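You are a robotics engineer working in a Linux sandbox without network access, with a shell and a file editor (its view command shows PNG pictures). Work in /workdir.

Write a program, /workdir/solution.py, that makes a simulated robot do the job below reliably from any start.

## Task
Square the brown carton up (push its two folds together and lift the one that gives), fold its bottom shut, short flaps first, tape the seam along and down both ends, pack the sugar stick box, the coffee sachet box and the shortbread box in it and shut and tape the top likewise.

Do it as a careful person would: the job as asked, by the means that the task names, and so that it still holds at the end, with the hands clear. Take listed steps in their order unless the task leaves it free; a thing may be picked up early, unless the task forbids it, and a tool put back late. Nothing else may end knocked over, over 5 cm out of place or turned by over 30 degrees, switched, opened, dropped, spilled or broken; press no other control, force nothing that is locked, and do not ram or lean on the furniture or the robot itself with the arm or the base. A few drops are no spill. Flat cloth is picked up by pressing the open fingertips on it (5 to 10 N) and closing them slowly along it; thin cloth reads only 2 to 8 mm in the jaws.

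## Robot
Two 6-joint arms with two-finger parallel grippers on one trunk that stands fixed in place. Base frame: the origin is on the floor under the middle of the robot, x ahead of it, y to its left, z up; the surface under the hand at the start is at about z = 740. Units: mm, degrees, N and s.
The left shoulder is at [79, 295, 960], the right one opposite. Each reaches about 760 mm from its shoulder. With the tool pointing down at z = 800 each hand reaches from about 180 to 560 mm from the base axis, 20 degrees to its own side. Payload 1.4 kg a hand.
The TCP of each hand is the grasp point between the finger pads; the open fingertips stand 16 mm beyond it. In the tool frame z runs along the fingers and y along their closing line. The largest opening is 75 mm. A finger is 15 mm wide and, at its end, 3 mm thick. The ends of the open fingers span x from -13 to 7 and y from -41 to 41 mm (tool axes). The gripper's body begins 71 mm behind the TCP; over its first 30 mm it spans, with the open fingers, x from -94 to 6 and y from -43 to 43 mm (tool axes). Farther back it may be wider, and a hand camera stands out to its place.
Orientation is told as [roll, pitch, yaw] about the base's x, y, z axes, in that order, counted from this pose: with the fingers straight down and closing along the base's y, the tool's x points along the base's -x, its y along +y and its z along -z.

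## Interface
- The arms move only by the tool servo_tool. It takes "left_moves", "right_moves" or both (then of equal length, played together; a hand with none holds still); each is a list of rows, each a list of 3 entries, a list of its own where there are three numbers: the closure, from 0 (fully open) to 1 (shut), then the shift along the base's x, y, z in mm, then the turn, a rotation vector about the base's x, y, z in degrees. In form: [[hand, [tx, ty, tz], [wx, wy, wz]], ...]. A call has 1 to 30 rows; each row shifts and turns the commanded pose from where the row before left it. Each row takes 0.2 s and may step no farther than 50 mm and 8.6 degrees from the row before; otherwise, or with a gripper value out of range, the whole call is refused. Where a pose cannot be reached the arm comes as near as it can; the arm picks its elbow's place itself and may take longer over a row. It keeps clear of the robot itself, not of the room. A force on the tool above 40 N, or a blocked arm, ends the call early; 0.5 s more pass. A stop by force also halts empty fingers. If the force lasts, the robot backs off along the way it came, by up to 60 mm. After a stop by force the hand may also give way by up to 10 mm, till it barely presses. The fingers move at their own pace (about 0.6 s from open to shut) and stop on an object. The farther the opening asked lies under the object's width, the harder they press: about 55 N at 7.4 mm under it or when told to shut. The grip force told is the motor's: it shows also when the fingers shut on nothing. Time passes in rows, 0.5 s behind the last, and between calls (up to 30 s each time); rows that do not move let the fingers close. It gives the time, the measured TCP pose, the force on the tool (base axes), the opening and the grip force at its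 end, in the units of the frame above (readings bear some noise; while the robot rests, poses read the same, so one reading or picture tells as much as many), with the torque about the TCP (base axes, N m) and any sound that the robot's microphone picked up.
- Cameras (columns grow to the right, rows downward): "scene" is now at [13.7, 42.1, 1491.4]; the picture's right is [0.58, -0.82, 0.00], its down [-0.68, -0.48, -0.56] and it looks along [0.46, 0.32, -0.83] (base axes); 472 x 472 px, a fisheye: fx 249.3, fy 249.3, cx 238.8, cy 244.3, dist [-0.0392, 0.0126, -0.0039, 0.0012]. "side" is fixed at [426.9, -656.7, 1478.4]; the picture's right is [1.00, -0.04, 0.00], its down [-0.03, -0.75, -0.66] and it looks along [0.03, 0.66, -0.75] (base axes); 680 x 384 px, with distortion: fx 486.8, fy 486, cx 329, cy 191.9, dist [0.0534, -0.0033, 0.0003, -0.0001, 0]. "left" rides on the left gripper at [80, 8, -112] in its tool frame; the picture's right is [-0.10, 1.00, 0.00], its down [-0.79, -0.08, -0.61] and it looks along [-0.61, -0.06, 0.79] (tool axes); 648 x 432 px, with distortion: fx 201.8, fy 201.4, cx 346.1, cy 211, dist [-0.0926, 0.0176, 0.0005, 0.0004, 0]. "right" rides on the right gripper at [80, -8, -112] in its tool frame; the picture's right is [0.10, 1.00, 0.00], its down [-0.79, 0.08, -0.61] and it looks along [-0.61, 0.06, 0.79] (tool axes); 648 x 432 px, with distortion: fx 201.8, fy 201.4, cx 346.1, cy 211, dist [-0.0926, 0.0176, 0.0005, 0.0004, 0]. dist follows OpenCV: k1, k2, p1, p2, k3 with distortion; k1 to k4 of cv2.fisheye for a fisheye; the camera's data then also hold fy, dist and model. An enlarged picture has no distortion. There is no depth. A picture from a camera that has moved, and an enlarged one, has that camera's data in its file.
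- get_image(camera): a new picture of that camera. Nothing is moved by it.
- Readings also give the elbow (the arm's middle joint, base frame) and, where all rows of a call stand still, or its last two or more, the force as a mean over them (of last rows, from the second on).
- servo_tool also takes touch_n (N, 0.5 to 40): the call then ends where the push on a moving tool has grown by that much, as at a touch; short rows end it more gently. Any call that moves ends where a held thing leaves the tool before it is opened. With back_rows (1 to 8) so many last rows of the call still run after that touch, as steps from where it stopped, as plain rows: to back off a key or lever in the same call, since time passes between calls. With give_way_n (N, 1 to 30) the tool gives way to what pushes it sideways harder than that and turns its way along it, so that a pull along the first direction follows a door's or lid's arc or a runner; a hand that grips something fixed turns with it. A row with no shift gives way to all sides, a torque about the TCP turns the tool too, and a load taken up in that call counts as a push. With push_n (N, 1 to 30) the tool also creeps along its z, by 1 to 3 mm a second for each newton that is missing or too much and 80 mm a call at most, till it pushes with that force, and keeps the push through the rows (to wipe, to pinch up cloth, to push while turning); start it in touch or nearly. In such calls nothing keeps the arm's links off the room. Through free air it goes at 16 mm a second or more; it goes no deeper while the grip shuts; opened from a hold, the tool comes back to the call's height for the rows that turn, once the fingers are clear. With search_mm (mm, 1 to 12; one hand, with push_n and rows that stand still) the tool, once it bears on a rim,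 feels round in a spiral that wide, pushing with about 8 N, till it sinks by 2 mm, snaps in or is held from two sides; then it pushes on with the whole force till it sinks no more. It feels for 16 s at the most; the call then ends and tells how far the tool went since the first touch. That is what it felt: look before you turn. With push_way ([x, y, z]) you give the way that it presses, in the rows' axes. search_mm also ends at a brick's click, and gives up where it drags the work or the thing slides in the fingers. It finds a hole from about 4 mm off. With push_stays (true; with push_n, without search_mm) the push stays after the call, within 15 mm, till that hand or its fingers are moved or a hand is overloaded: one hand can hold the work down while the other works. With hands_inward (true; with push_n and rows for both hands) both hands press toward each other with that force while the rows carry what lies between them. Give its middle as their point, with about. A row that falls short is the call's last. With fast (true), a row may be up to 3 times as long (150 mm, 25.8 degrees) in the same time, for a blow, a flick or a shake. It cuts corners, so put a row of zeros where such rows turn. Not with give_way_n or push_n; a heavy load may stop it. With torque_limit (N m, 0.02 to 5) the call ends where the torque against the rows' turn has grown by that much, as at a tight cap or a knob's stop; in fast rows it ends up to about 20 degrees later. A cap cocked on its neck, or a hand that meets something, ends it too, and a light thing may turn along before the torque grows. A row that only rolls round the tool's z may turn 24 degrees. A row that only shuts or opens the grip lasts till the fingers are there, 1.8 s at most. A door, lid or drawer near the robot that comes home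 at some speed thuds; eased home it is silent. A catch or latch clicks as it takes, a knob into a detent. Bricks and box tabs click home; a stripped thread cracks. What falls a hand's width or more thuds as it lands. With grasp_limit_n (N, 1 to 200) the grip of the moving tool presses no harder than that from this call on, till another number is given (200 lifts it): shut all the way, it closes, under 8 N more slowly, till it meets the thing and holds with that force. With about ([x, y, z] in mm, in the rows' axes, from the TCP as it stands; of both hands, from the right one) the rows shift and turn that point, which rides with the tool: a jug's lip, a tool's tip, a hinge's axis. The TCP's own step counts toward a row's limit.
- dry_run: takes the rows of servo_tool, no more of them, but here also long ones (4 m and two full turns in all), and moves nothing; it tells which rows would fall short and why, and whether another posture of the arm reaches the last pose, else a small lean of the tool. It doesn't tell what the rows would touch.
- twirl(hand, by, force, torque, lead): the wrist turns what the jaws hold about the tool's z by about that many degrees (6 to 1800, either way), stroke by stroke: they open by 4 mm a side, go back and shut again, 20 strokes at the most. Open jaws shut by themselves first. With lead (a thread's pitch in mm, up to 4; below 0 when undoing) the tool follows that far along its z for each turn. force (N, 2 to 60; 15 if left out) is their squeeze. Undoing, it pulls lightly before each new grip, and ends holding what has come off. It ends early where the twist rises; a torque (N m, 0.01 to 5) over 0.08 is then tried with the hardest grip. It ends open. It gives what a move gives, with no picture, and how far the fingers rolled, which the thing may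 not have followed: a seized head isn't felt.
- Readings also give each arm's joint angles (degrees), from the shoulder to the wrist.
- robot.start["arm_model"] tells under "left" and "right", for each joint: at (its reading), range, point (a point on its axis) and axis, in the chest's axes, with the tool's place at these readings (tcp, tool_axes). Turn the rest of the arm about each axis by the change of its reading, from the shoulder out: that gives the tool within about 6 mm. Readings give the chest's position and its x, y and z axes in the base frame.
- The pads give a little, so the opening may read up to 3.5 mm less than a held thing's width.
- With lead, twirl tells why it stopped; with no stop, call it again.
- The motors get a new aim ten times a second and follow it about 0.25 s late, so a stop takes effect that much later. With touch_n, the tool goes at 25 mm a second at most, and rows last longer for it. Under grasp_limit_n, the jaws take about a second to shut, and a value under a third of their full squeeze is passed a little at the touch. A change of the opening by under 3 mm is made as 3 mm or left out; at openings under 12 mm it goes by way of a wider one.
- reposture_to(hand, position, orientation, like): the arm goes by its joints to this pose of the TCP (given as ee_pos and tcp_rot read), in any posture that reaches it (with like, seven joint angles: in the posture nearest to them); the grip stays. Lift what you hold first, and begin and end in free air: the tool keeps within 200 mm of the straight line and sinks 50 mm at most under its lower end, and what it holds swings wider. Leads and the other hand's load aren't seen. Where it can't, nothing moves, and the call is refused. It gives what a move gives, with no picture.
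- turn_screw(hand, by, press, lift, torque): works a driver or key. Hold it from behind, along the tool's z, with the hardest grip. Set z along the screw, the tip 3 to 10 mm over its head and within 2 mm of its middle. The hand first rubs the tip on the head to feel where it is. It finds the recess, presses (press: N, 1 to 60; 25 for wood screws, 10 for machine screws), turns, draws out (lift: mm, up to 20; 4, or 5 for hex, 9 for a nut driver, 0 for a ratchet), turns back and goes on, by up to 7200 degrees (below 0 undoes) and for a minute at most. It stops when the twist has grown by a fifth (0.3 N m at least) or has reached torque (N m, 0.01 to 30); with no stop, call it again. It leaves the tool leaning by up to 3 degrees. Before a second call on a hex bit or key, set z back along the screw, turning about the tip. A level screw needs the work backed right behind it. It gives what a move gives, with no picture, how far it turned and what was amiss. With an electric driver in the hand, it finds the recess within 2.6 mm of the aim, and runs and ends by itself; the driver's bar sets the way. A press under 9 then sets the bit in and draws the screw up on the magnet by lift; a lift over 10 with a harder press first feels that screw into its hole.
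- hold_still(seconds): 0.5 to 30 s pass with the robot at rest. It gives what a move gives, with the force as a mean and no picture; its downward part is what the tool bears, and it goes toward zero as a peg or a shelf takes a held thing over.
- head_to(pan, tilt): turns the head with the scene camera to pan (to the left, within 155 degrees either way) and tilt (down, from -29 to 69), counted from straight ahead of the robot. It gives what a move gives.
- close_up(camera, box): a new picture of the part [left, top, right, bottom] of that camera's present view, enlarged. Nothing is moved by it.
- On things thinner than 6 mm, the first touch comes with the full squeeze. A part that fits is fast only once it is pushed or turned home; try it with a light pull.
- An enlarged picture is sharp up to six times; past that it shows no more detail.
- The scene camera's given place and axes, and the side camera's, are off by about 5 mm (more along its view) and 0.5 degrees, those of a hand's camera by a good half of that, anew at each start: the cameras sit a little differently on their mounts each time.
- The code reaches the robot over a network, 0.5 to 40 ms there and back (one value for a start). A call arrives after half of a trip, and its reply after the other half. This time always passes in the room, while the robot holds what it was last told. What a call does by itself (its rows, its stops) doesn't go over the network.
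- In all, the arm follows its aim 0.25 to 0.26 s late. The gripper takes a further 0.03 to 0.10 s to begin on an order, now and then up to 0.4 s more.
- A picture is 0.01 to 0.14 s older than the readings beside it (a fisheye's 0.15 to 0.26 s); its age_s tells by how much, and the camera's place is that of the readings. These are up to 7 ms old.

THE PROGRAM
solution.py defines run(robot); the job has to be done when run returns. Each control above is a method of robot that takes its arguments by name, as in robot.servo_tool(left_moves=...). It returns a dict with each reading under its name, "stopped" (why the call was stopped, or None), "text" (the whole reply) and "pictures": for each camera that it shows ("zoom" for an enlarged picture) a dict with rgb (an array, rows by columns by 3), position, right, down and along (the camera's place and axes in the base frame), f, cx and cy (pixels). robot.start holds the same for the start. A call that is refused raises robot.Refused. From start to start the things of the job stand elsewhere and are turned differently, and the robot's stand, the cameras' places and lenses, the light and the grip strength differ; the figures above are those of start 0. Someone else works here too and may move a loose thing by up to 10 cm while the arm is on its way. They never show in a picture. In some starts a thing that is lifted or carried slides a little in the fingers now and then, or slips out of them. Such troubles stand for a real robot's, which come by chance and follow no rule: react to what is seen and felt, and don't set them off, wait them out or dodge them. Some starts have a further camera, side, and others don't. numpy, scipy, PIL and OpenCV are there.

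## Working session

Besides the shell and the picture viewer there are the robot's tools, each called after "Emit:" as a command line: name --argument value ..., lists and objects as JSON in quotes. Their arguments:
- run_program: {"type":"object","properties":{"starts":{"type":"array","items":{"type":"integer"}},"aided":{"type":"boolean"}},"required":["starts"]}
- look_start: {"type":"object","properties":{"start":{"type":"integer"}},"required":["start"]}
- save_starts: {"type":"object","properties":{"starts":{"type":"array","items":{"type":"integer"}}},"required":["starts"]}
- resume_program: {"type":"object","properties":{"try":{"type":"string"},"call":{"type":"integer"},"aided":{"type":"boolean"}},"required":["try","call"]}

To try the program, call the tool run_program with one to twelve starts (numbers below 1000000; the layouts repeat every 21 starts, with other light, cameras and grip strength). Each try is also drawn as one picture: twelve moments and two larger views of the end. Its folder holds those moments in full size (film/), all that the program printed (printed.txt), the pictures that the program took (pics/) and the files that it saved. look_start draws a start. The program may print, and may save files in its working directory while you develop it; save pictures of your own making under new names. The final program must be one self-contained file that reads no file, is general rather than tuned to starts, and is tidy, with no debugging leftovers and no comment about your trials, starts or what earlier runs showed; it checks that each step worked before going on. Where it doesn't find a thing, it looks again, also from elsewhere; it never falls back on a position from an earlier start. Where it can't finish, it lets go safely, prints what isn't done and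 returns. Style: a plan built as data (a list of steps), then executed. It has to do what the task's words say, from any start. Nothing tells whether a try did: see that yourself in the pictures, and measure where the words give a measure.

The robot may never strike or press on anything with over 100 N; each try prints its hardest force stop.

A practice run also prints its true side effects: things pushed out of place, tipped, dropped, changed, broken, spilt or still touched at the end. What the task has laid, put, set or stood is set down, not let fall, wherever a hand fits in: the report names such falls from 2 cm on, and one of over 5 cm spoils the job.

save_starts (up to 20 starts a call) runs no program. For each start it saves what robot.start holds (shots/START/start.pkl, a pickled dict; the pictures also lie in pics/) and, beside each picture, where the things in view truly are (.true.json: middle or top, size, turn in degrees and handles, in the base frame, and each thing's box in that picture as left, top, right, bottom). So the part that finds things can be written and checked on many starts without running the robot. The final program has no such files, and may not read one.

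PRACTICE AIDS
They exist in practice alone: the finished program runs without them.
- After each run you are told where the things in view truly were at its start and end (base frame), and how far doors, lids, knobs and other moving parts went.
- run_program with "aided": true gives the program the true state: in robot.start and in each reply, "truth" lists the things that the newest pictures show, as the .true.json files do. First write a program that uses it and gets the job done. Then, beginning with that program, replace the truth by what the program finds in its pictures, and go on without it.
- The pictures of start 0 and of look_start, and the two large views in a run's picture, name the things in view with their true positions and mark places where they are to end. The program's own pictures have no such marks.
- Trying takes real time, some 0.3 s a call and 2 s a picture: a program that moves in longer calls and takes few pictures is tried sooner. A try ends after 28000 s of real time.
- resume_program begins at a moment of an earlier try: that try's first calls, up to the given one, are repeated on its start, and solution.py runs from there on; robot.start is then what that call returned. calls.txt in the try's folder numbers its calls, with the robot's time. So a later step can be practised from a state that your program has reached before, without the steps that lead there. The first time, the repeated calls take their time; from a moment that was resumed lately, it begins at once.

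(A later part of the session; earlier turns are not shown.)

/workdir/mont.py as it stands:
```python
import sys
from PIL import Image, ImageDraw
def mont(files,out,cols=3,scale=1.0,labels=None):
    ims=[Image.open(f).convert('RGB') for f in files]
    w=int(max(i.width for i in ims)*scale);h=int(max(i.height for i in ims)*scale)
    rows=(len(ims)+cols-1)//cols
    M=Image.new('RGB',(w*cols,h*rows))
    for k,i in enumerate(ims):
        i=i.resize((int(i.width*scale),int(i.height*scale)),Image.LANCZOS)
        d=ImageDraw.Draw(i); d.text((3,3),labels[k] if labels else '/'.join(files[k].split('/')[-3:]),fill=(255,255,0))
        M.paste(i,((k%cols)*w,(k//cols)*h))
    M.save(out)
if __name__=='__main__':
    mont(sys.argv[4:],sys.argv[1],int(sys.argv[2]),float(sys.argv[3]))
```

Emit:
resume_program --try "072_start1" --call 107 --aided true

```text
start 1: the program ran to its end; ended at 409 s after 36 calls; force stops 0; side effects: order carton back bottom is still touched; order gun is still touched; picture: runs/073_start1/film.png
truly, at the start (base frame, mm): brown carton middle [471.0, -60.0, 742.0], turned -88.0 degrees; sugar stick box middle [330.0, 179.0, 758.0], turned 31.0 degrees; brown carton inside top [427.0, -62.0, 828.0], turned -88.0 degrees; coffee sachet box middle [462.0, 197.0, 760.0], turned -97.0 degrees; shortbread box middle [582.0, 190.0, 757.0], turned 12.0 degrees; brown carton left bottom flap middle [380.0, -29.0, 749.0], turned to 0.0 degrees (shut 90.0, open 0.0); brown carton front bottom flap middle [377.0, -64.0, 742.0], turned to 0.0 degrees (shut 90.0, open 0.0); brown carton back bottom flap middle [384.0, -234.0, 752.0], turned to 0.0 degrees (shut 90.0, open 0.0); brown carton left wall middle [470.0, -25.0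, 749.0], turned to 2.0 degrees (shut 90.0, open 0.0); brown carton right bottom flap middle [390.0, -269.0, 745.0], turned to -0.0 degrees (shut 90.0, open 0.0); brown carton back wall middle [478.0, -230.0, 752.0], turned to 178.0 degrees (shut 90.0, open 0.0); brown carton left top flap middle [559.0, -21.0, 749.0], turned to 0.0 degrees (shut 90.0, open 0.0); brown carton right wall middle [480.0, -265.0, 745.0], turned to 2.0 degrees (shut 90.0, open 0.0); brown carton front top flap middle [565.0, -56.0, 742.0], turned to 0.0 degrees (shut 90.0, open 0.0); brown carton back top flap middle [572.0, -226.0, 752.0], turned to 0.0 degrees (shut 90.0, open 0.0); brown carton right top flap middle [570.0, -261.0, 745.0], turned to -0.0 degrees (shut 90.0, open 0.0)
truly, at the end (base frame, mm): brown carton middle [370.0, -166.0, 876.0], turned -42.0 degrees; sugar stick box middle [330.0, 179.0, 758.0], turned 31.0 degrees; brown carton inside top [428.0, -102.0, 921.0], turned -42.0 degrees; coffee sachet box middle [462.0, 198.0, 760.0], turned -96.0 degrees; shortbread box middle [582.0, 190.0, 757.0], turned 12.0 degrees; brown carton back bottom flap middle [461.0, -73.0, 927.0], turned to 90.3 degrees (shut 90.0, open 0.0); red tape gun middle [298.0, 13.0, 1025.0], turned -37.0 degrees; brown carton left bottom flap middle [371.0, -51.0, 921.0], turned to 92.7 degrees (shut 90.0, open 0.0); brown carton back wall middle [490.0, -41.0, 876.0], turned to 91.6 degrees (shut 90.0, open 0.0); brown carton front bottom flap middle [399.0, -134.0, 927.0], turned to 90.2 degrees (shut 90.0, open 0.0); brown carton left wall middle [340.0, -21.0, 876.0], turned to 88.4 degrees (shut 90.0, open 0.0); brown carton right bottom flap middle [489.0, -156.0, 923.0], turned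 to 90.0 degrees (shut 90.0, open 0.0); brown carton right wall middle [520.0, -186.0, 876.0], turned to 88.4 degrees (shut 90.0, open 0.0); brown carton front top flap middle [371.0, -165.0, 783.0], turned to 1.8 degrees (shut 90.0, open 0.0); brown carton right top flap middle [520.0, -186.0, 786.0], turned to 0.0 degrees (shut 90.0, open 0.0); leaflet middle [819.0, -107.0, 873.0], turned -82.0 degrees
truly, parts that move: brown carton left bottom flap turns from 90 (shut) to 0 (open) degrees: 0 at the start, 0 to 92.9 on the way, 92.7 at the end; brown carton front bottom flap turns from 90 (shut) to 0 (open) degrees: 0 at the start, -2.4 to 90.4 on the way, 90.2 at the end; brown carton back bottom flap turns from 90 (shut) to 0 (open) degrees: 0 at the start, -3.3 to 90.3 on the way, 90.3 at the end; brown carton left wall turns from 90 (shut) to 0 (open) degrees: 2 at the start, 2 to 90.1 on the way, 88.4 at the end; brown carton right bottom flap turns from 90 (shut) to 0 (open) degrees: -0 at the start, -0 to 90.9 on the way, 90 at the end; brown carton back wall turns from 90 (shut) to 0 (open) degrees: 178 at the start, 89.9 to 178 on the way, 91.6 at the end; brown carton left top flap turns from 90 (shut) to 0 (open) degrees: 0 at the start, 0 to 0 on the way, -0 at the end; brown carton right wall turns from 90 (shut) to 0 (open) degrees: 2 at the start, 2 to 90.1 on the way, 88.4 at the end
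111 wall roller(u,n,z)=[132.2   4.5 -31.9] psi=4 heard: rip [ 431. -106.  876.] yaw -43 az 0 tz -90 bb=90 fb=90 ft=2 lb=93 lW=88 rb=90 el[ 40. -40.  61.] er[ 15. -24. -22.]
114 up roller(u,n,z)=[131.8   3.6  -3.9] psi=4 heard: rip [ 431. -106.  876.] yaw -43 az 0 tz -90 bb=90 fb=90 ft=2 lb=93 lW=88 rb=90 el[ 40. -40.  61.] er[ 17. -24. -28.]
117 over roller(u,n,z)=[112.4  -0.   19.8] psi=17  [ 431. -105.  876.] yaw -43 az 0 tz -90 bb=90 fb=90 ft=2 lb=93 lW=88 rb=90 el[ 40. -40.  61.] er[ -5.  -1. -40.]
120 top roller(u,n,z)=[32.1  3.9 14.9] psi=26 heard: rip, rip, rip [ 432. -105.  876.] yaw -43 az 0 tz -90 bb=90 fb=90 ft=2 lb=93 lW=88 rb=90 el[ 40. -40.  61.] er[ 4.  0. 13.]
121 waiting [ 430. -102.  876.] yaw -43 az 0 tz -90 bb=90 fb=90 ft=2? lb=93 lW=88 rb=90 el[1. 0. 2.] er[ 4.  0. 13.]
124 end roller(u,n,z)=[-114.    -0.5   12.7] psi=49 heard: rip, rip, rip, rip [ 430. -102.  876.] yaw -43 az 0 tz -90 bb=90 fb=90 ft=2? lb=93 lW=88 rb=90 el[1. 0. 2.] er[ 2. -5.  1.]
125 held [ 430. -102.  876.] yaw -43 az 0 tz -90 bb=90 fb=90 ft=2 lb=93 lW=88 rb=90 el[ 21. -30.  81.] er[ 2. -5.  0.]
128 round roller(u,n,z)=[-137.1    3.2   -2.4] psi=50  [ 430. -102.  876.] yaw -43 az 0 tz -90 bb=90 fb=90 ft=2 lb=93 lW=88 rb=90 el[ 21. -30.  81.] er[ -4.   1. -21.]
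131 in roller(u,n,z)=[-132.5    5.    -3.8] psi=50 heard: rip [ 430. -103.  876.] yaw -42 az 0 tz -90 bb=90 fb=90 ft=2 lb=93 lW=88 rb=90 el[ 21. -30.  81.] er[-20.  25. -16.]
134 down roller(u,n,z)=[-133.2    5.8  -33.7] psi=50  [ 430. -103.  876.] yaw -42 az 0 tz -90 bb=90 fb=90 ft=2 lb=93 lW=88 rb=90 el[ 22. -30.  80.] er[-20.  25. -12.]
137 tilt35 roller(u,n,z)=[-137.2    7.3  -35.7] psi=35 heard: snap [ 430. -104.  876.] yaw -43 az 0 tz -90 bb=90 fb=90 ft=2 lb=93 lW=88 rb=90 el[ 21. -30.  80.] er[-18.  18. -21.]
140 tilt20 roller(u,n,z)=[-143.5   11.5  -31.5] psi=19  [ 430. -104.  876.] yaw -43 az 0 tz -90 bb=90 fb=90 ft=2 lb=93 lW=88 rb=90 el[ 21. -30.  80.] er[-21.  19. -23.]
143 away roller(u,n,z)=[-166.2   -3.2  -43.5] psi=21  [ 430. -104.  876.] yaw -43 az 0 tz -90 bb=90 fb=90 ft=2 lb=93 lW=88 rb=90 el[ 21. -30.  80.] er[ -8.  -4. -37.]
```

```bash
cd /workdir && python3 mont.py v/a.png 4 0.5 $(ls $(ls -d runs/* | tail -1)/pics/*zoom.png | tail -11)
```

```text
(no output)
```

View /workdir/v/a.png

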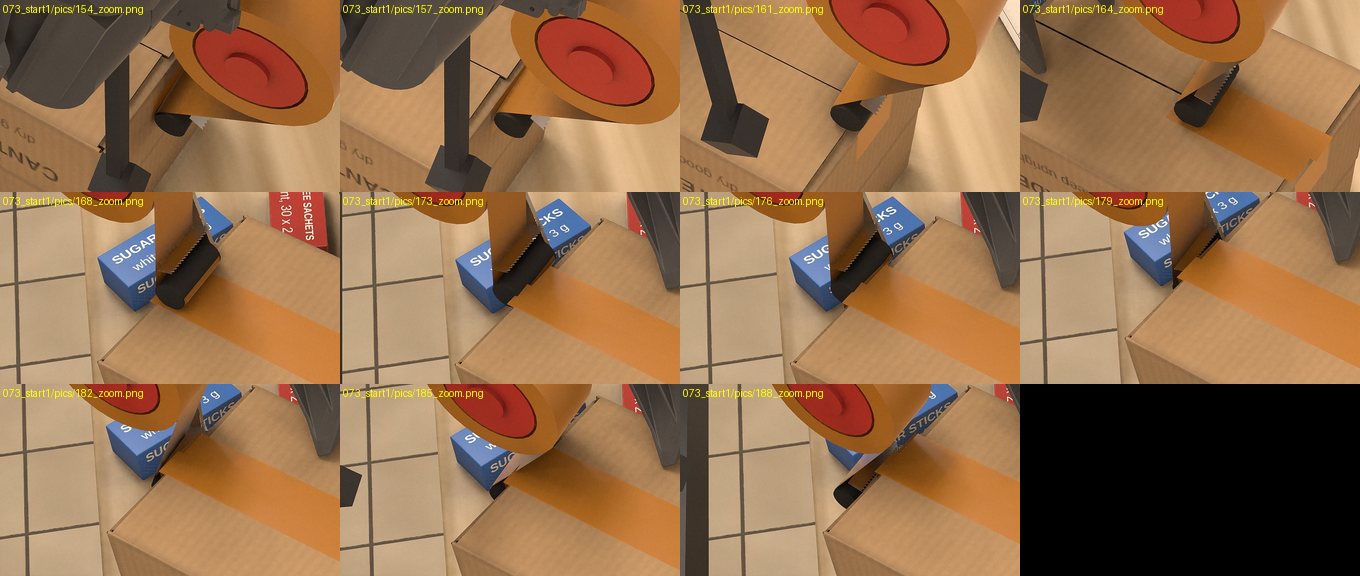

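```bash
cd /workdir; ls; ls runs | tail -5; cat solution.py; cat lab.py
```

```text
__pycache__
bot.py
dev.py
dry.py
fitk.py
geo.py
gun.py
kin.py
lab.py
last.sh
lib0.py
mont.py
overview.py
pics
raw.pkl
runs
shots
solution.py
srch.py
start0
v
069_start1
070_start1
071_start1
072_start1
073_start1
import sys; sys.path.insert(0,'/workdir')
from lab import *
def run(robot):
    b=Lab(robot); b.resume('072_start1',107); b.gun=1
    y=-43; a=A(y); n=np.cross(Z,a); T=np.array([431,-106,929.]); s=-a; b.nomT=T,a
    g=lambda u,z,psi,F=(0,0,0),no=-6:gunat(T+(u-5)*a+(z+1)*Z+no*n,s,psi,F)
    def look(tag,cam='side'):
        P,G=roller(b); b.pic(cam); b.zoom(cam,P+a*10,45); b.st(f"{tag} roller(u,n,z)={np.array([(P-T)@a,(P-T)@n,(P-T)[2]])+[9,9,7]} psi={np.degrees(np.arctan2(G[:,0]@a,-G[2,0])):.0f} {heard(b)}")
    b.go(right=g(150,-33,5,no=-2),step=15)
    b.go(right=[g(132,-33,5,no=-2),g(132,-33,5,s*4.2,-2)],step=8); look('wall')
    b.go(right=[g(132,0,5,s*4.2,-2)],step=6); look('up')
    b.go(right=[g(132,8,7,no=-2),g(128,20,12),g(113,18,18)],step=8); look('over')
    b.go(right=[g(113,10,18,-Z*6),g(70,10,22,-Z*6),g(25,10,25,-Z*6)],step=8); look('top')
    R1=rot(a,-4)@wedgeL(a,0,42); p1=at(T-75*a+Z*7,R1); R=ori(y-45,52,-45); p=at(T-30*a+50*n+Z*3,R)
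    b.go(left=[(p1-a*35,R1,0),(p1-a*70+n*40+Z*20,R1,.5),(p+n*70-a*60+Z*35,R,1),(p+n*50+Z*35,R,1)],step=25,turn=8); b.st('waiting')
    b.go(right=[g(-40,10,35,-Z*6),g(-122,10,48,-Z*6)],step=8); look('end')
    b.go(left=[(p+Z*15,R,1),(*ffmax('left',p,R,-Z,92),1)],step=15); b.st('held')
    b.go(right=[g(-125,12,50),g(-140,8,50),g(-140,-8,50)],step=8); look('round')
    b.go(right=[g(-134,-10,50,a*5)],step=8); look('in')
    b.go(right=[g(-134,-42,50,a*5)],step=6); look('down')
    b.go(right=[g(-134,-42,35,a*3)],turn=3); look('tilt35')
    b.go(right=[g(-134,-42,20,a*3)],turn=3); look('tilt20')
    b.go(right=[g(-170,-42,20)],step=8); look('away')
import warnings; warnings.simplefilter('ignore')
from bot import *
from srch import ori,touch,rate,best
from geo import carton,check
def A(y): return np.array([np.cos(np.radians(y)),np.sin(np.radians(y)),0])
def yaw(a): return np.degrees(np.arctan2(a[1],a[0]))
def cs(d): return np.cos(np.radians(d)),np.sin(np.radians(d))
def lerp(x,xs,ys): return [np.interp(x,xs,y) for y in np.array(ys,float).T]
class Lab(Bot):
    def show(s,*a): pass
    def pose3(s):
        g=lambda k:np.array(s.T[k]['centre']); a=unit(g('right wall')-g('left wall')); n=g('back wall')-g('brown carton'); n=unit(n-a*(n@a))
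        return (g('right wall')+g('left wall')+g('back wall')+g('brown carton'))/4,np.c_[a,np.cross(n,a),n]
    def st(s,tag):
        C,B=s.pose3(); fl=' '.join(''.join(w[0] for w in k.split()[:-1])+('W' if 'wall' in k else '')+'='+str(round(t['now']))+('' if t['n']==s.n else '?') for k,t in sorted(s.T.items()) if 'now' in t and abs(t['now'])>1.5 and k not in ('back wall','right wall'))
        print(s.n,tag,C.round(),'yaw %.0f'%yaw(B[:,0]),'az %.0f tz %.0f'%(np.degrees(np.arcsin(B[2,0])),np.degrees(np.arcsin(B[2,1]))),fl,*[f'e{h[0]}{(s.pose(h)[0]-s.cmd[h][0]).round()}' for h in H])
def sq(h,C,a,half,mu,tau,sg=1):
    t=np.cross(Z,a); n=a*(1 if h=='left' else -1); x=np.radians(mu); m=-Z*np.cos(x)+t*np.sin(x); k=np.radians(tau)
    R=frame(n*np.cos(k)+m*np.sin(k),x=m*sg); return at(C-n*half,R),R
def turn(b,c1,y1,zs,d=-1,mu0=45,tau=20,RR=None,F=8):
    C0,B=b.pose3(); y0=yaw(B[:,0]); a=A(y0)
    def P(k,f,off=0):
        C=np.r_[C0[:2]*(1-k)+np.array(c1)*k,np.interp(k,np.linspace(0,1,len(zs)+1),[C0[2],*zs])]; y=y0+(y1-y0)*k; a=A(y)
        p,R=sq('left',C,a,123.5+off,mu0+d*90*k,tau); R2=ori(*RR) if RR else ori(min(y+170,85),55,0)
        return (*ff('left',p,R,a*f),0),(*ff('right',at(C+a*(125+off),R2),R2,-a*f),1)
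    def go(L,**k): b.go(left=[l for l,r in L],right=[r for l,r in L],**k)
    l,r=P(0,0,45); b.go(left=[(l[0]+Z*60,l[1],0),l],right=[(b.cmd['right'][0]+a*60,),(r[0]+Z*60,r[1],1),r],step=35,turn=8); b.st('beside')
    go([P(0,0,4),P(0,F)],step=8); b.st('squeezed')
    go([P(k,F) for k in np.linspace(0,.5,7)],step=12,turn=4); b.st('half'); 
    go([P(k,F) for k in np.linspace(.5,1,7)],step=12,turn=4); b.st('turned')
    go([P(1,0),P(1,0,40)],step=8); b.st('let go')
def Bof(y,th):
    a=A(y); return rot(a,-th)@np.c_[a,np.cross(Z,a),Z]
def flapturn(b,c1,y1,sg=1,g=45,th0=30,h0=137,u=-20):
    """lying tube, open flaps toward the robot -> standing with them up"""
    C0,B=b.pose3(); a=B[:,0]*np.sign(B[:,0]@A(-80)); y0=yaw(a); C0[2]=828.5
    def tool(y,th):
        a,t,n=Bof(y,th).T; c,s=cs(g); return frame(t*c+a*s,y=n)
    G=np.array([u,-112,87.]); B0=Bof(y0,0); E=C0-88.5*Z+h0*B0[:,1]
    def tipped(th): B=Bof(y0,th); return E+B@([0,-h0,88.5]+G)
    R=tool(y0,th0); p=tipped(0)
    b.go(left=[(p-R[:,2]*70+Z*80,R,0),(p-R[:,2]*70,R,0)],step=40,turn=8); b.st('before')
    b.go(left=(p-R[:,1]*20,R,0),step=15); b.st('in')
    b.go(left=[(tipped(th)+Z*(th0-th)*.8,R,0) for th in np.linspace(0,th0,4)],step=15); b.st('hooked')
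    b.go(left=[(None,None,.5),(None,None,1)]); b.st('shut'); print(b.r['left_grip_width'])
    Ca=tipped(th0)-Bof(y0,th0)@G; W=[]
    for k in np.linspace(0,1,9)[1:]:
        th=th0+(90-th0)*k; B=Bof(y0+(y1-y0)*k,th); c,s=cs(th); C=Ca*(1-k)+np.r_[c1,0]*k; C[2]=740+h0*s+88.5*c+25*min(1,k*4)
        W.append((C+B@G,tool(y0+(y1-y0)*k,th),1))
    b.go(left=W[:4],step=20,turn=4); b.st('half')
    b.go(left=W[4:],step=20,turn=4); b.st('turned')
    p,R,_=W[-1]; b.go(left=(p-Z*27,R,1),step=8); b.st('down')
    b.go(left=[(None,None,.6),(None,None,.6),(p-Z*27-R[:,2]*70,R,.6)],step=15); b.st('free')
def stand(c,y,fl,zc=877):
    B=Bof(y,90); return carton(np.r_[c,zc]-B[:,2]*88.5,B,90,fl)
def frame2(b):
    C,B=b.pose3(); y=yaw(B[:,0]*np.sign(B[:,0]@A(-70))); a=A(y); return C,y,a,np.cross(Z,a)
def flapcmd(h,hinge,w,f,r,R,F,off=0,g=1):
    co,si=cs(f); d=Z*co+w*si; m=-w*co+Z*si
    return (*ff(h,touch(h,hinge+r*d+(2+off)*m,-m,R,75*(1-g)),R,-m*F*72/r),g)
def shorts(b,fmax,hold=0,f1=0):
    C,y,a,n=frame2(b); fs=(0,30,60,90,120,150)
    def P(f,F,off=0):
        r,tl,tr=lerp(f,fs,[(50,68,60),(56,55,47),(60,42,37),(60,30,28),(60,22,20),(72,18,20)])
        return flapcmd('left',C-118*a+47*Z,a,f,r,ori(y,tl,0),F,off,0),flapcmd('right',C+118*a+47*Z,-a,f,r,ori(76,tr,0),F,off)
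    def go(L,**k): b.go(left=[l for l,r in L],right=[r for l,r in L],**k)
    l,r=P(f1,0,28); go([((l[0]+Z*25-a*20,l[1],0),(b.cmd['right'][0]+a*90-n*30,b.cmd['right'][1],1)),((l[0]+Z*25-a*20,l[1],0),(r[0]+a*30-Z*10-n*30,r[1],1)),(l,r)],step=35,turn=8); b.st('beside')
    go([P(f1,0,5),P(f1+5,1.5)],step=10); b.st('5'); go([P(f1+15,4)],step=10); b.st('15')
    for f0 in range(60,fmax,30): go([P(f0-10,4.5),P(f0,4.5)],step=10); b.st(f0)
    go([P(fmax-10,4.5),P(fmax,4.5)],step=10); b.st(fmax)
    if hold: b.call('hold_still',seconds=hold)
    go([P(f,0,4) for f in (*np.linspace(fmax,70,4),50)]+[P(30,0,30)],step=12); b.st('released')
def longs(b,hold=0):
    C,y,a,n=frame2(b)
    def P(f,F,off=0):
        r=np.interp(f,(0,30,60,90),(62,62,58,50))
        return flapcmd('left',C+86*n+51*Z,-n,f,r,ori(y-22,55,-45),F,off),flapcmd('right',C-86*n+51*Z,n,f,r,ori(y+90,50,0),F,off)
    def go(L,**k): b.go(left=[l for l,r in L],right=[r for l,r in L],**k)
    l,r=P(0,0,35); go([((l[0]+Z*50-a*60,l[1],1),(r[0]+a*160-n*10,r[1],1)),((l[0]+Z*40,l[1],1),(r[0],r[1],1)),(l,r)],step=35,turn=8); b.st('beside')
    go([P(0,0,5),P(15,5)],step=10); b.st('15')
    for f0 in (30,60,90): go([P(f0-15,6),P(f0,6)],step=10); b.st(f0)
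    if hold: b.call('hold_still',seconds=hold)
    go([P(f,0,4) for f in (80,60,45)]+[P(30,0,30)],step=12); b.st('released')
def grippose(hinge,w,e,g,f,r=62):
    co,si=cs(f); d=Z*co+w*si; c,s=cs(g); R=frame(-d*c+e*s,x=-e*c-d*s); return hinge+r*d,R
def prebend(b,sg,fmax=50,h='right',g=30):
    C,y,a,n=frame2(b); Hh=C+sg*121*a+47*Z
    P=lambda f:grippose(Hh,-sg*a,n,g,f)
    p,R=P(0); b.go(**{h:[(p-R[:,2]*60,R,.3),(p,R,.3)]},step=35,turn=8); b.go(**{h:[(p,R,.7),(p,R,1)]}); b.st('gripped')
    b.go(**{h:[(*P(f),1) for f in np.linspace(0,fmax,6)]},turn=5); b.st('bent')
    p,R=P(fmax); b.call('hold_still',seconds=3); p2,R2=P(fmax*.6)
    b.go(**{h:[(p2,R2,1),(p2,R2,.6),(p2,R2,.6),(p2-R2[:,2]*60,R2,.6)]},turn=8); b.st('left it')
def wedge(a,pitch,lean,yw=0):
    n=np.cross(Z,a)
    return rot(a,pitch)@rot(n,lean)@rot(Z,yw)@frame(-Z,x=a)
def base(C,a,u,g,f=0,r=62):
    n=np.cross(Z,a); co,si=cs(f); d=Z*co-n*si; c,s=cs(g)
    return C+86*n+51*Z+r*d+u*a, frame(-d*c+a*s,y=n*co+Z*si)
OUT=np.array([[x,y,z] for z in np.linspace(16,-40,29) for k in [(16-z)/81] for x in (-8-86*k,7-k) for y in (-3-6*k,3+6*k)])
def press(h,hinge,w,f,r,R,F,off=0,g=1):
    """shut fingers against a flap folded f degrees, tip r from its hinge"""
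    co,si=cs(f); d=Z*co+w*si; m=-w*co+Z*si
    p=at(hinge+r*d,R); P=p+OUT@R.T-hinge; on=P@d<86
    p=p+m*(3.5+off-(P[on]@m).min()); i=np.argmin(P[on]@m); rr=(P[on]@d)[i]
    return (*ff(h,p,R,-m*F*72/rr,o=OUT[on][i]),g)
def shortX(b,sg,C,a,fmax=150,hold=15,back=True,no=0):
    n=np.cross(Z,a); fs=(0,30,60,90,120,150)
    def P(f,F,off=0):
        r,pi,le=lerp(f,fs,[(68,20,24),(66,20,24),(62,14,24),(62,10,24),(64,6,24),(70,0,24)] if sg>0 else [(66,10,30),(64,10,30),(62,10,30),(62,10,28),(64,6,24),(70,0,24)])
        return press('right',C+sg*116.5*a+47*Z+no*n*(1-f/200),-sg*a,f,r,wedge(a,pi,le),F,off)
    p,R,_=P(0,0,25); R2=wedge(a,25,35); top=p+Z*50
    b.go(right=[(top,R2,1),(p,R,1)],step=35,turn=8); b.st('beside')
    b.go(right=[P(0,0,4),P(5,1.5),P(15,4.5),P(30,4.5)],step=8); b.st(30)
    for f0 in range(60,fmax,30): b.go(right=[P(f0-20,4.5),P(f0-10,4.5),P(f0,4.5)],step=10); b.st(f0)
    b.go(right=[P(fmax-20,4.5),P(fmax-10,4.5),P(fmax,4.5)],step=10); b.st(fmax)
    if hold: b.call('hold_still',seconds=hold); b.st('held')
    if back: b.go(right=[P(f,0,4) for f in np.linspace(fmax,fmax*.55,5)]+[P(fmax*.5,0,20)],step=12); b.st('released')
def wedgeL(a,pitch,lean,yw=0):
    n=np.cross(Z,a)
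    return rot(a,pitch)@rot(n,-lean)@rot(Z,yw)@frame(-Z,x=-a)
def leftshort(C,a,f,F,off=0):
    r,pi,le=lerp(f,(0,30,60,90,120,150),[(62,0,55),(62,0,55),(62,0,45),(62,0,35),(64,0,26),(70,0,24)])
    return press('left',C-116.5*a+47*Z,a,f,r,wedgeL(a,pi,le),F,off)
def rightshort(C,a,f,F,off=0):
    r,pi,le,yw=lerp(f,(0,30,60,90),[(64,20,50,-30),(64,20,50,-30),(62,15,45,-20),(62,15,45,-20)])
    return press('right',C+116.5*a+47*Z-10*np.cross(Z,a),-a,f,r,wedge(a,pi,le,yw),F,off)
def gapLR(L,Rr):
    from scipy.spatial import cKDTree
    from geo import hand
    A_=hand('left',*L[:2]); B_=hand('right',*Rr[:2]); fat=lambda k:16 if k in('wrist','fore') else 0
    return min((round(cKDTree(P).query(Q)[0].min()-fat(k)-fat(m)),k,m) for k,P in A_.items() for m,Q in B_.items())
def shortR(C,a,sg,f,F,off=0):
    n=np.cross(Z,a)
    r,pi,le,no,yw=lerp(f,(0,30,60,90,120,150),[(66,35,28,48,-28),(64,32,28,48,-25),(62,28,28,42,-20),(62,18,28,25,-15),(64,9,24,10,-10),(70,2,24,0,-5)] if sg>0 else [(66,20,26,-10,0),(64,16,28,-10,0),(62,10,28,-10,0),(62,3,30,-10,0),(64,2,24,-10,0),(70,2,24,-8,0)])
    return press('right',C+sg*116.5*a+47*Z+no*n,-sg*a,f,r,wedge(a,pi,le,yw),F,off)
def rbase(C,a,u,g,f=0,r=62):
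    n=np.cross(Z,a); co,si=cs(f); d=Z*co-n*si; c,s=cs(g)
    return C+86*n+51*Z+r*d+u*a, frame(-d*c-a*s,y=-(n*co+Z*si))
def shortL(C,a,f,F,off=0):
    n=np.cross(Z,a)
    r,pi,le,no,yw=lerp(f,(0,30,60,90,120,150),[(64,20,45,20,15),(64,20,45,20,15),(62,15,38,20,10),(62,10,30,15,5),(64,5,24,5,0),(70,2,24,0,0)])
    return press('left',C-116.5*a+47*Z+no*n,a,f,r,wedgeL(a,pi,le,yw),F,off)
def frontL(C,a,f,F,off=0):
    n=np.cross(Z,a); r,tl=lerp(f,(0,30,60,90),[(66,50),(64,50),(60,45),(55,38)])
    return press('left',C-82.5*n+51*Z-55*a,n,f,r,ori(yaw(n)-25,tl,0),F,off)
def backR(C,a,f,F,off=0):
    n=np.cross(Z,a); r,tl=lerp(f,(0,30,60,90),[(66,35),(64,35),(60,32),(55,28)])
    return press('right',C+82.5*n+51*Z+60*a,-n,f,r,ori(yaw(n)+15,tl,0),F,off)
def holdL(T,a,u,F,off=0,lean=50):
    R=wedgeL(a,0,lean); return (*ff('left',at(T+u*a+Z*(5+off),R),R,-Z*F),0)
GP=np.array([-45,-19,0.]); ROL=np.array([141.5,-50.5,0.]); RGO=rot(Y,-15)@frame(-Z,x=X); RGN=rot(Y,-40)@frame(-Z,x=-X)
def gunR(s,psi):
    c,si=cs(psi); u=-Z*c-s*si; v=-s*c+Z*si
    return np.c_[u,v,np.cross(u,v)]
def gunff(p,R,F=(0,0,0),RG=RGO):
    G=R@RG.T; W=4*Z; M=np.cross(G@(np.array([30,0,-3])-GP)/1000,W)+np.cross(G@(ROL-GP)/1000,F)
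    return (*ff('right',p,R,W+F,(0,0,0),M),1)
def gunat(P,s,psi,F=(0,0,0)):
    G=gunR(s,psi); return gunff(P+G@(GP-ROL),G@RGO,np.asarray(F,float))
def roller(b):
    p,R=b.pose('right'); G=R@RGO.T; return p+G@(ROL-GP),G
def lgrip(C,a,side,u,g,f=0,r=62):
    n=np.cross(Z,a); co,si=cs(f); d=Z*co-side*n*si; c,s=cs(g)
    return C+side*85*n+51*Z+r*d+u*a, frame(-d*c+a*s,y=n*co+side*Z*si)
def frontR(C,a,f,F,off=0):
    n=np.cross(Z,a)
    return press('right',C-82.5*n+51*Z+60*a,n,f,56,ori(yaw(n)+25,42,0),F,off)
def backL(C,a,f,F,off=0,u=-75):
    n=np.cross(Z,a); co,si=cs(f); r=np.interp(f,(30,90),(60,44)); R=wedgeL(a,0,52); m=n*co+Z*si
    Q=C+82.5*n+51*Z+u*a+r*(Z*co-n*si)+m*(6+off)
    return (*ff('left',at(Q,R,(0,38,14)),R,-m*F*72/r),0)
def gunlook(b,tag='',cams=('scene',),half=45):
    P,G=roller(b); T,a=b.nomT; n=np.cross(Z,a)
    for c in cams:
        b.pic(c); b.zoom(c,P,half)
    t=b.T.get('red tape gun',{}); b.st(f"{tag} roller(u,n,z)={np.array([(P-T)@a,(P-T)@n,(P-T)[2]])} psi={np.degrees(np.arctan2(G[:,0]@a,-G[2,0])):.0f} F{b.F('right')}")
    print('    ',[(k,{q:v for q,v in t.items() if q not in('handles','name','size','box')}) for k,t in b.T.items() if 'tape' in k and t['n']>=b.n-2])
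def guncloud():
    an=np.linspace(0,2*np.pi,20,endpoint=False); P=[]
    for w in (-29,0,29):
        P+=[[37+53*np.cos(a),9.5+53*np.sin(a),w] for a in an]+[[141.5+12*np.cos(a),-50.5+12*np.sin(a),w] for a in an[::3]]
        P+=[[u,-19+v,w*.4] for u in np.linspace(-153,-22,6) for v in (-15,15)]+[[u,v,w] for u,v in ((129,-25),(100,-50),(70,-50),(100,0),(115,-15))]
    return np.array(P)-GP
GUNC=guncloud()
def gunpts(p,R): return p+GUNC@(R@RGO.T).T
def heard(b): return ' '.join(l for l in b.r['text'].split('\n') if 'heard' in l)
def ffmax(h,p,R,d,emax=88,Fmax=22):
    e=np.linalg.norm(ff(h,p,R,d*10)[0]-p)/10; return ff(h,p,R,d*min(Fmax,emax/e))
def jpath(h,A_,B_,g,N=8):
    qa,qb=ik(h,*A_[:2]),ik(h,*B_[:2]); return [(*fk(h,qa+(qb-qa)*k),g) for k in np.linspace(0,1,N+1)[1:]]
```

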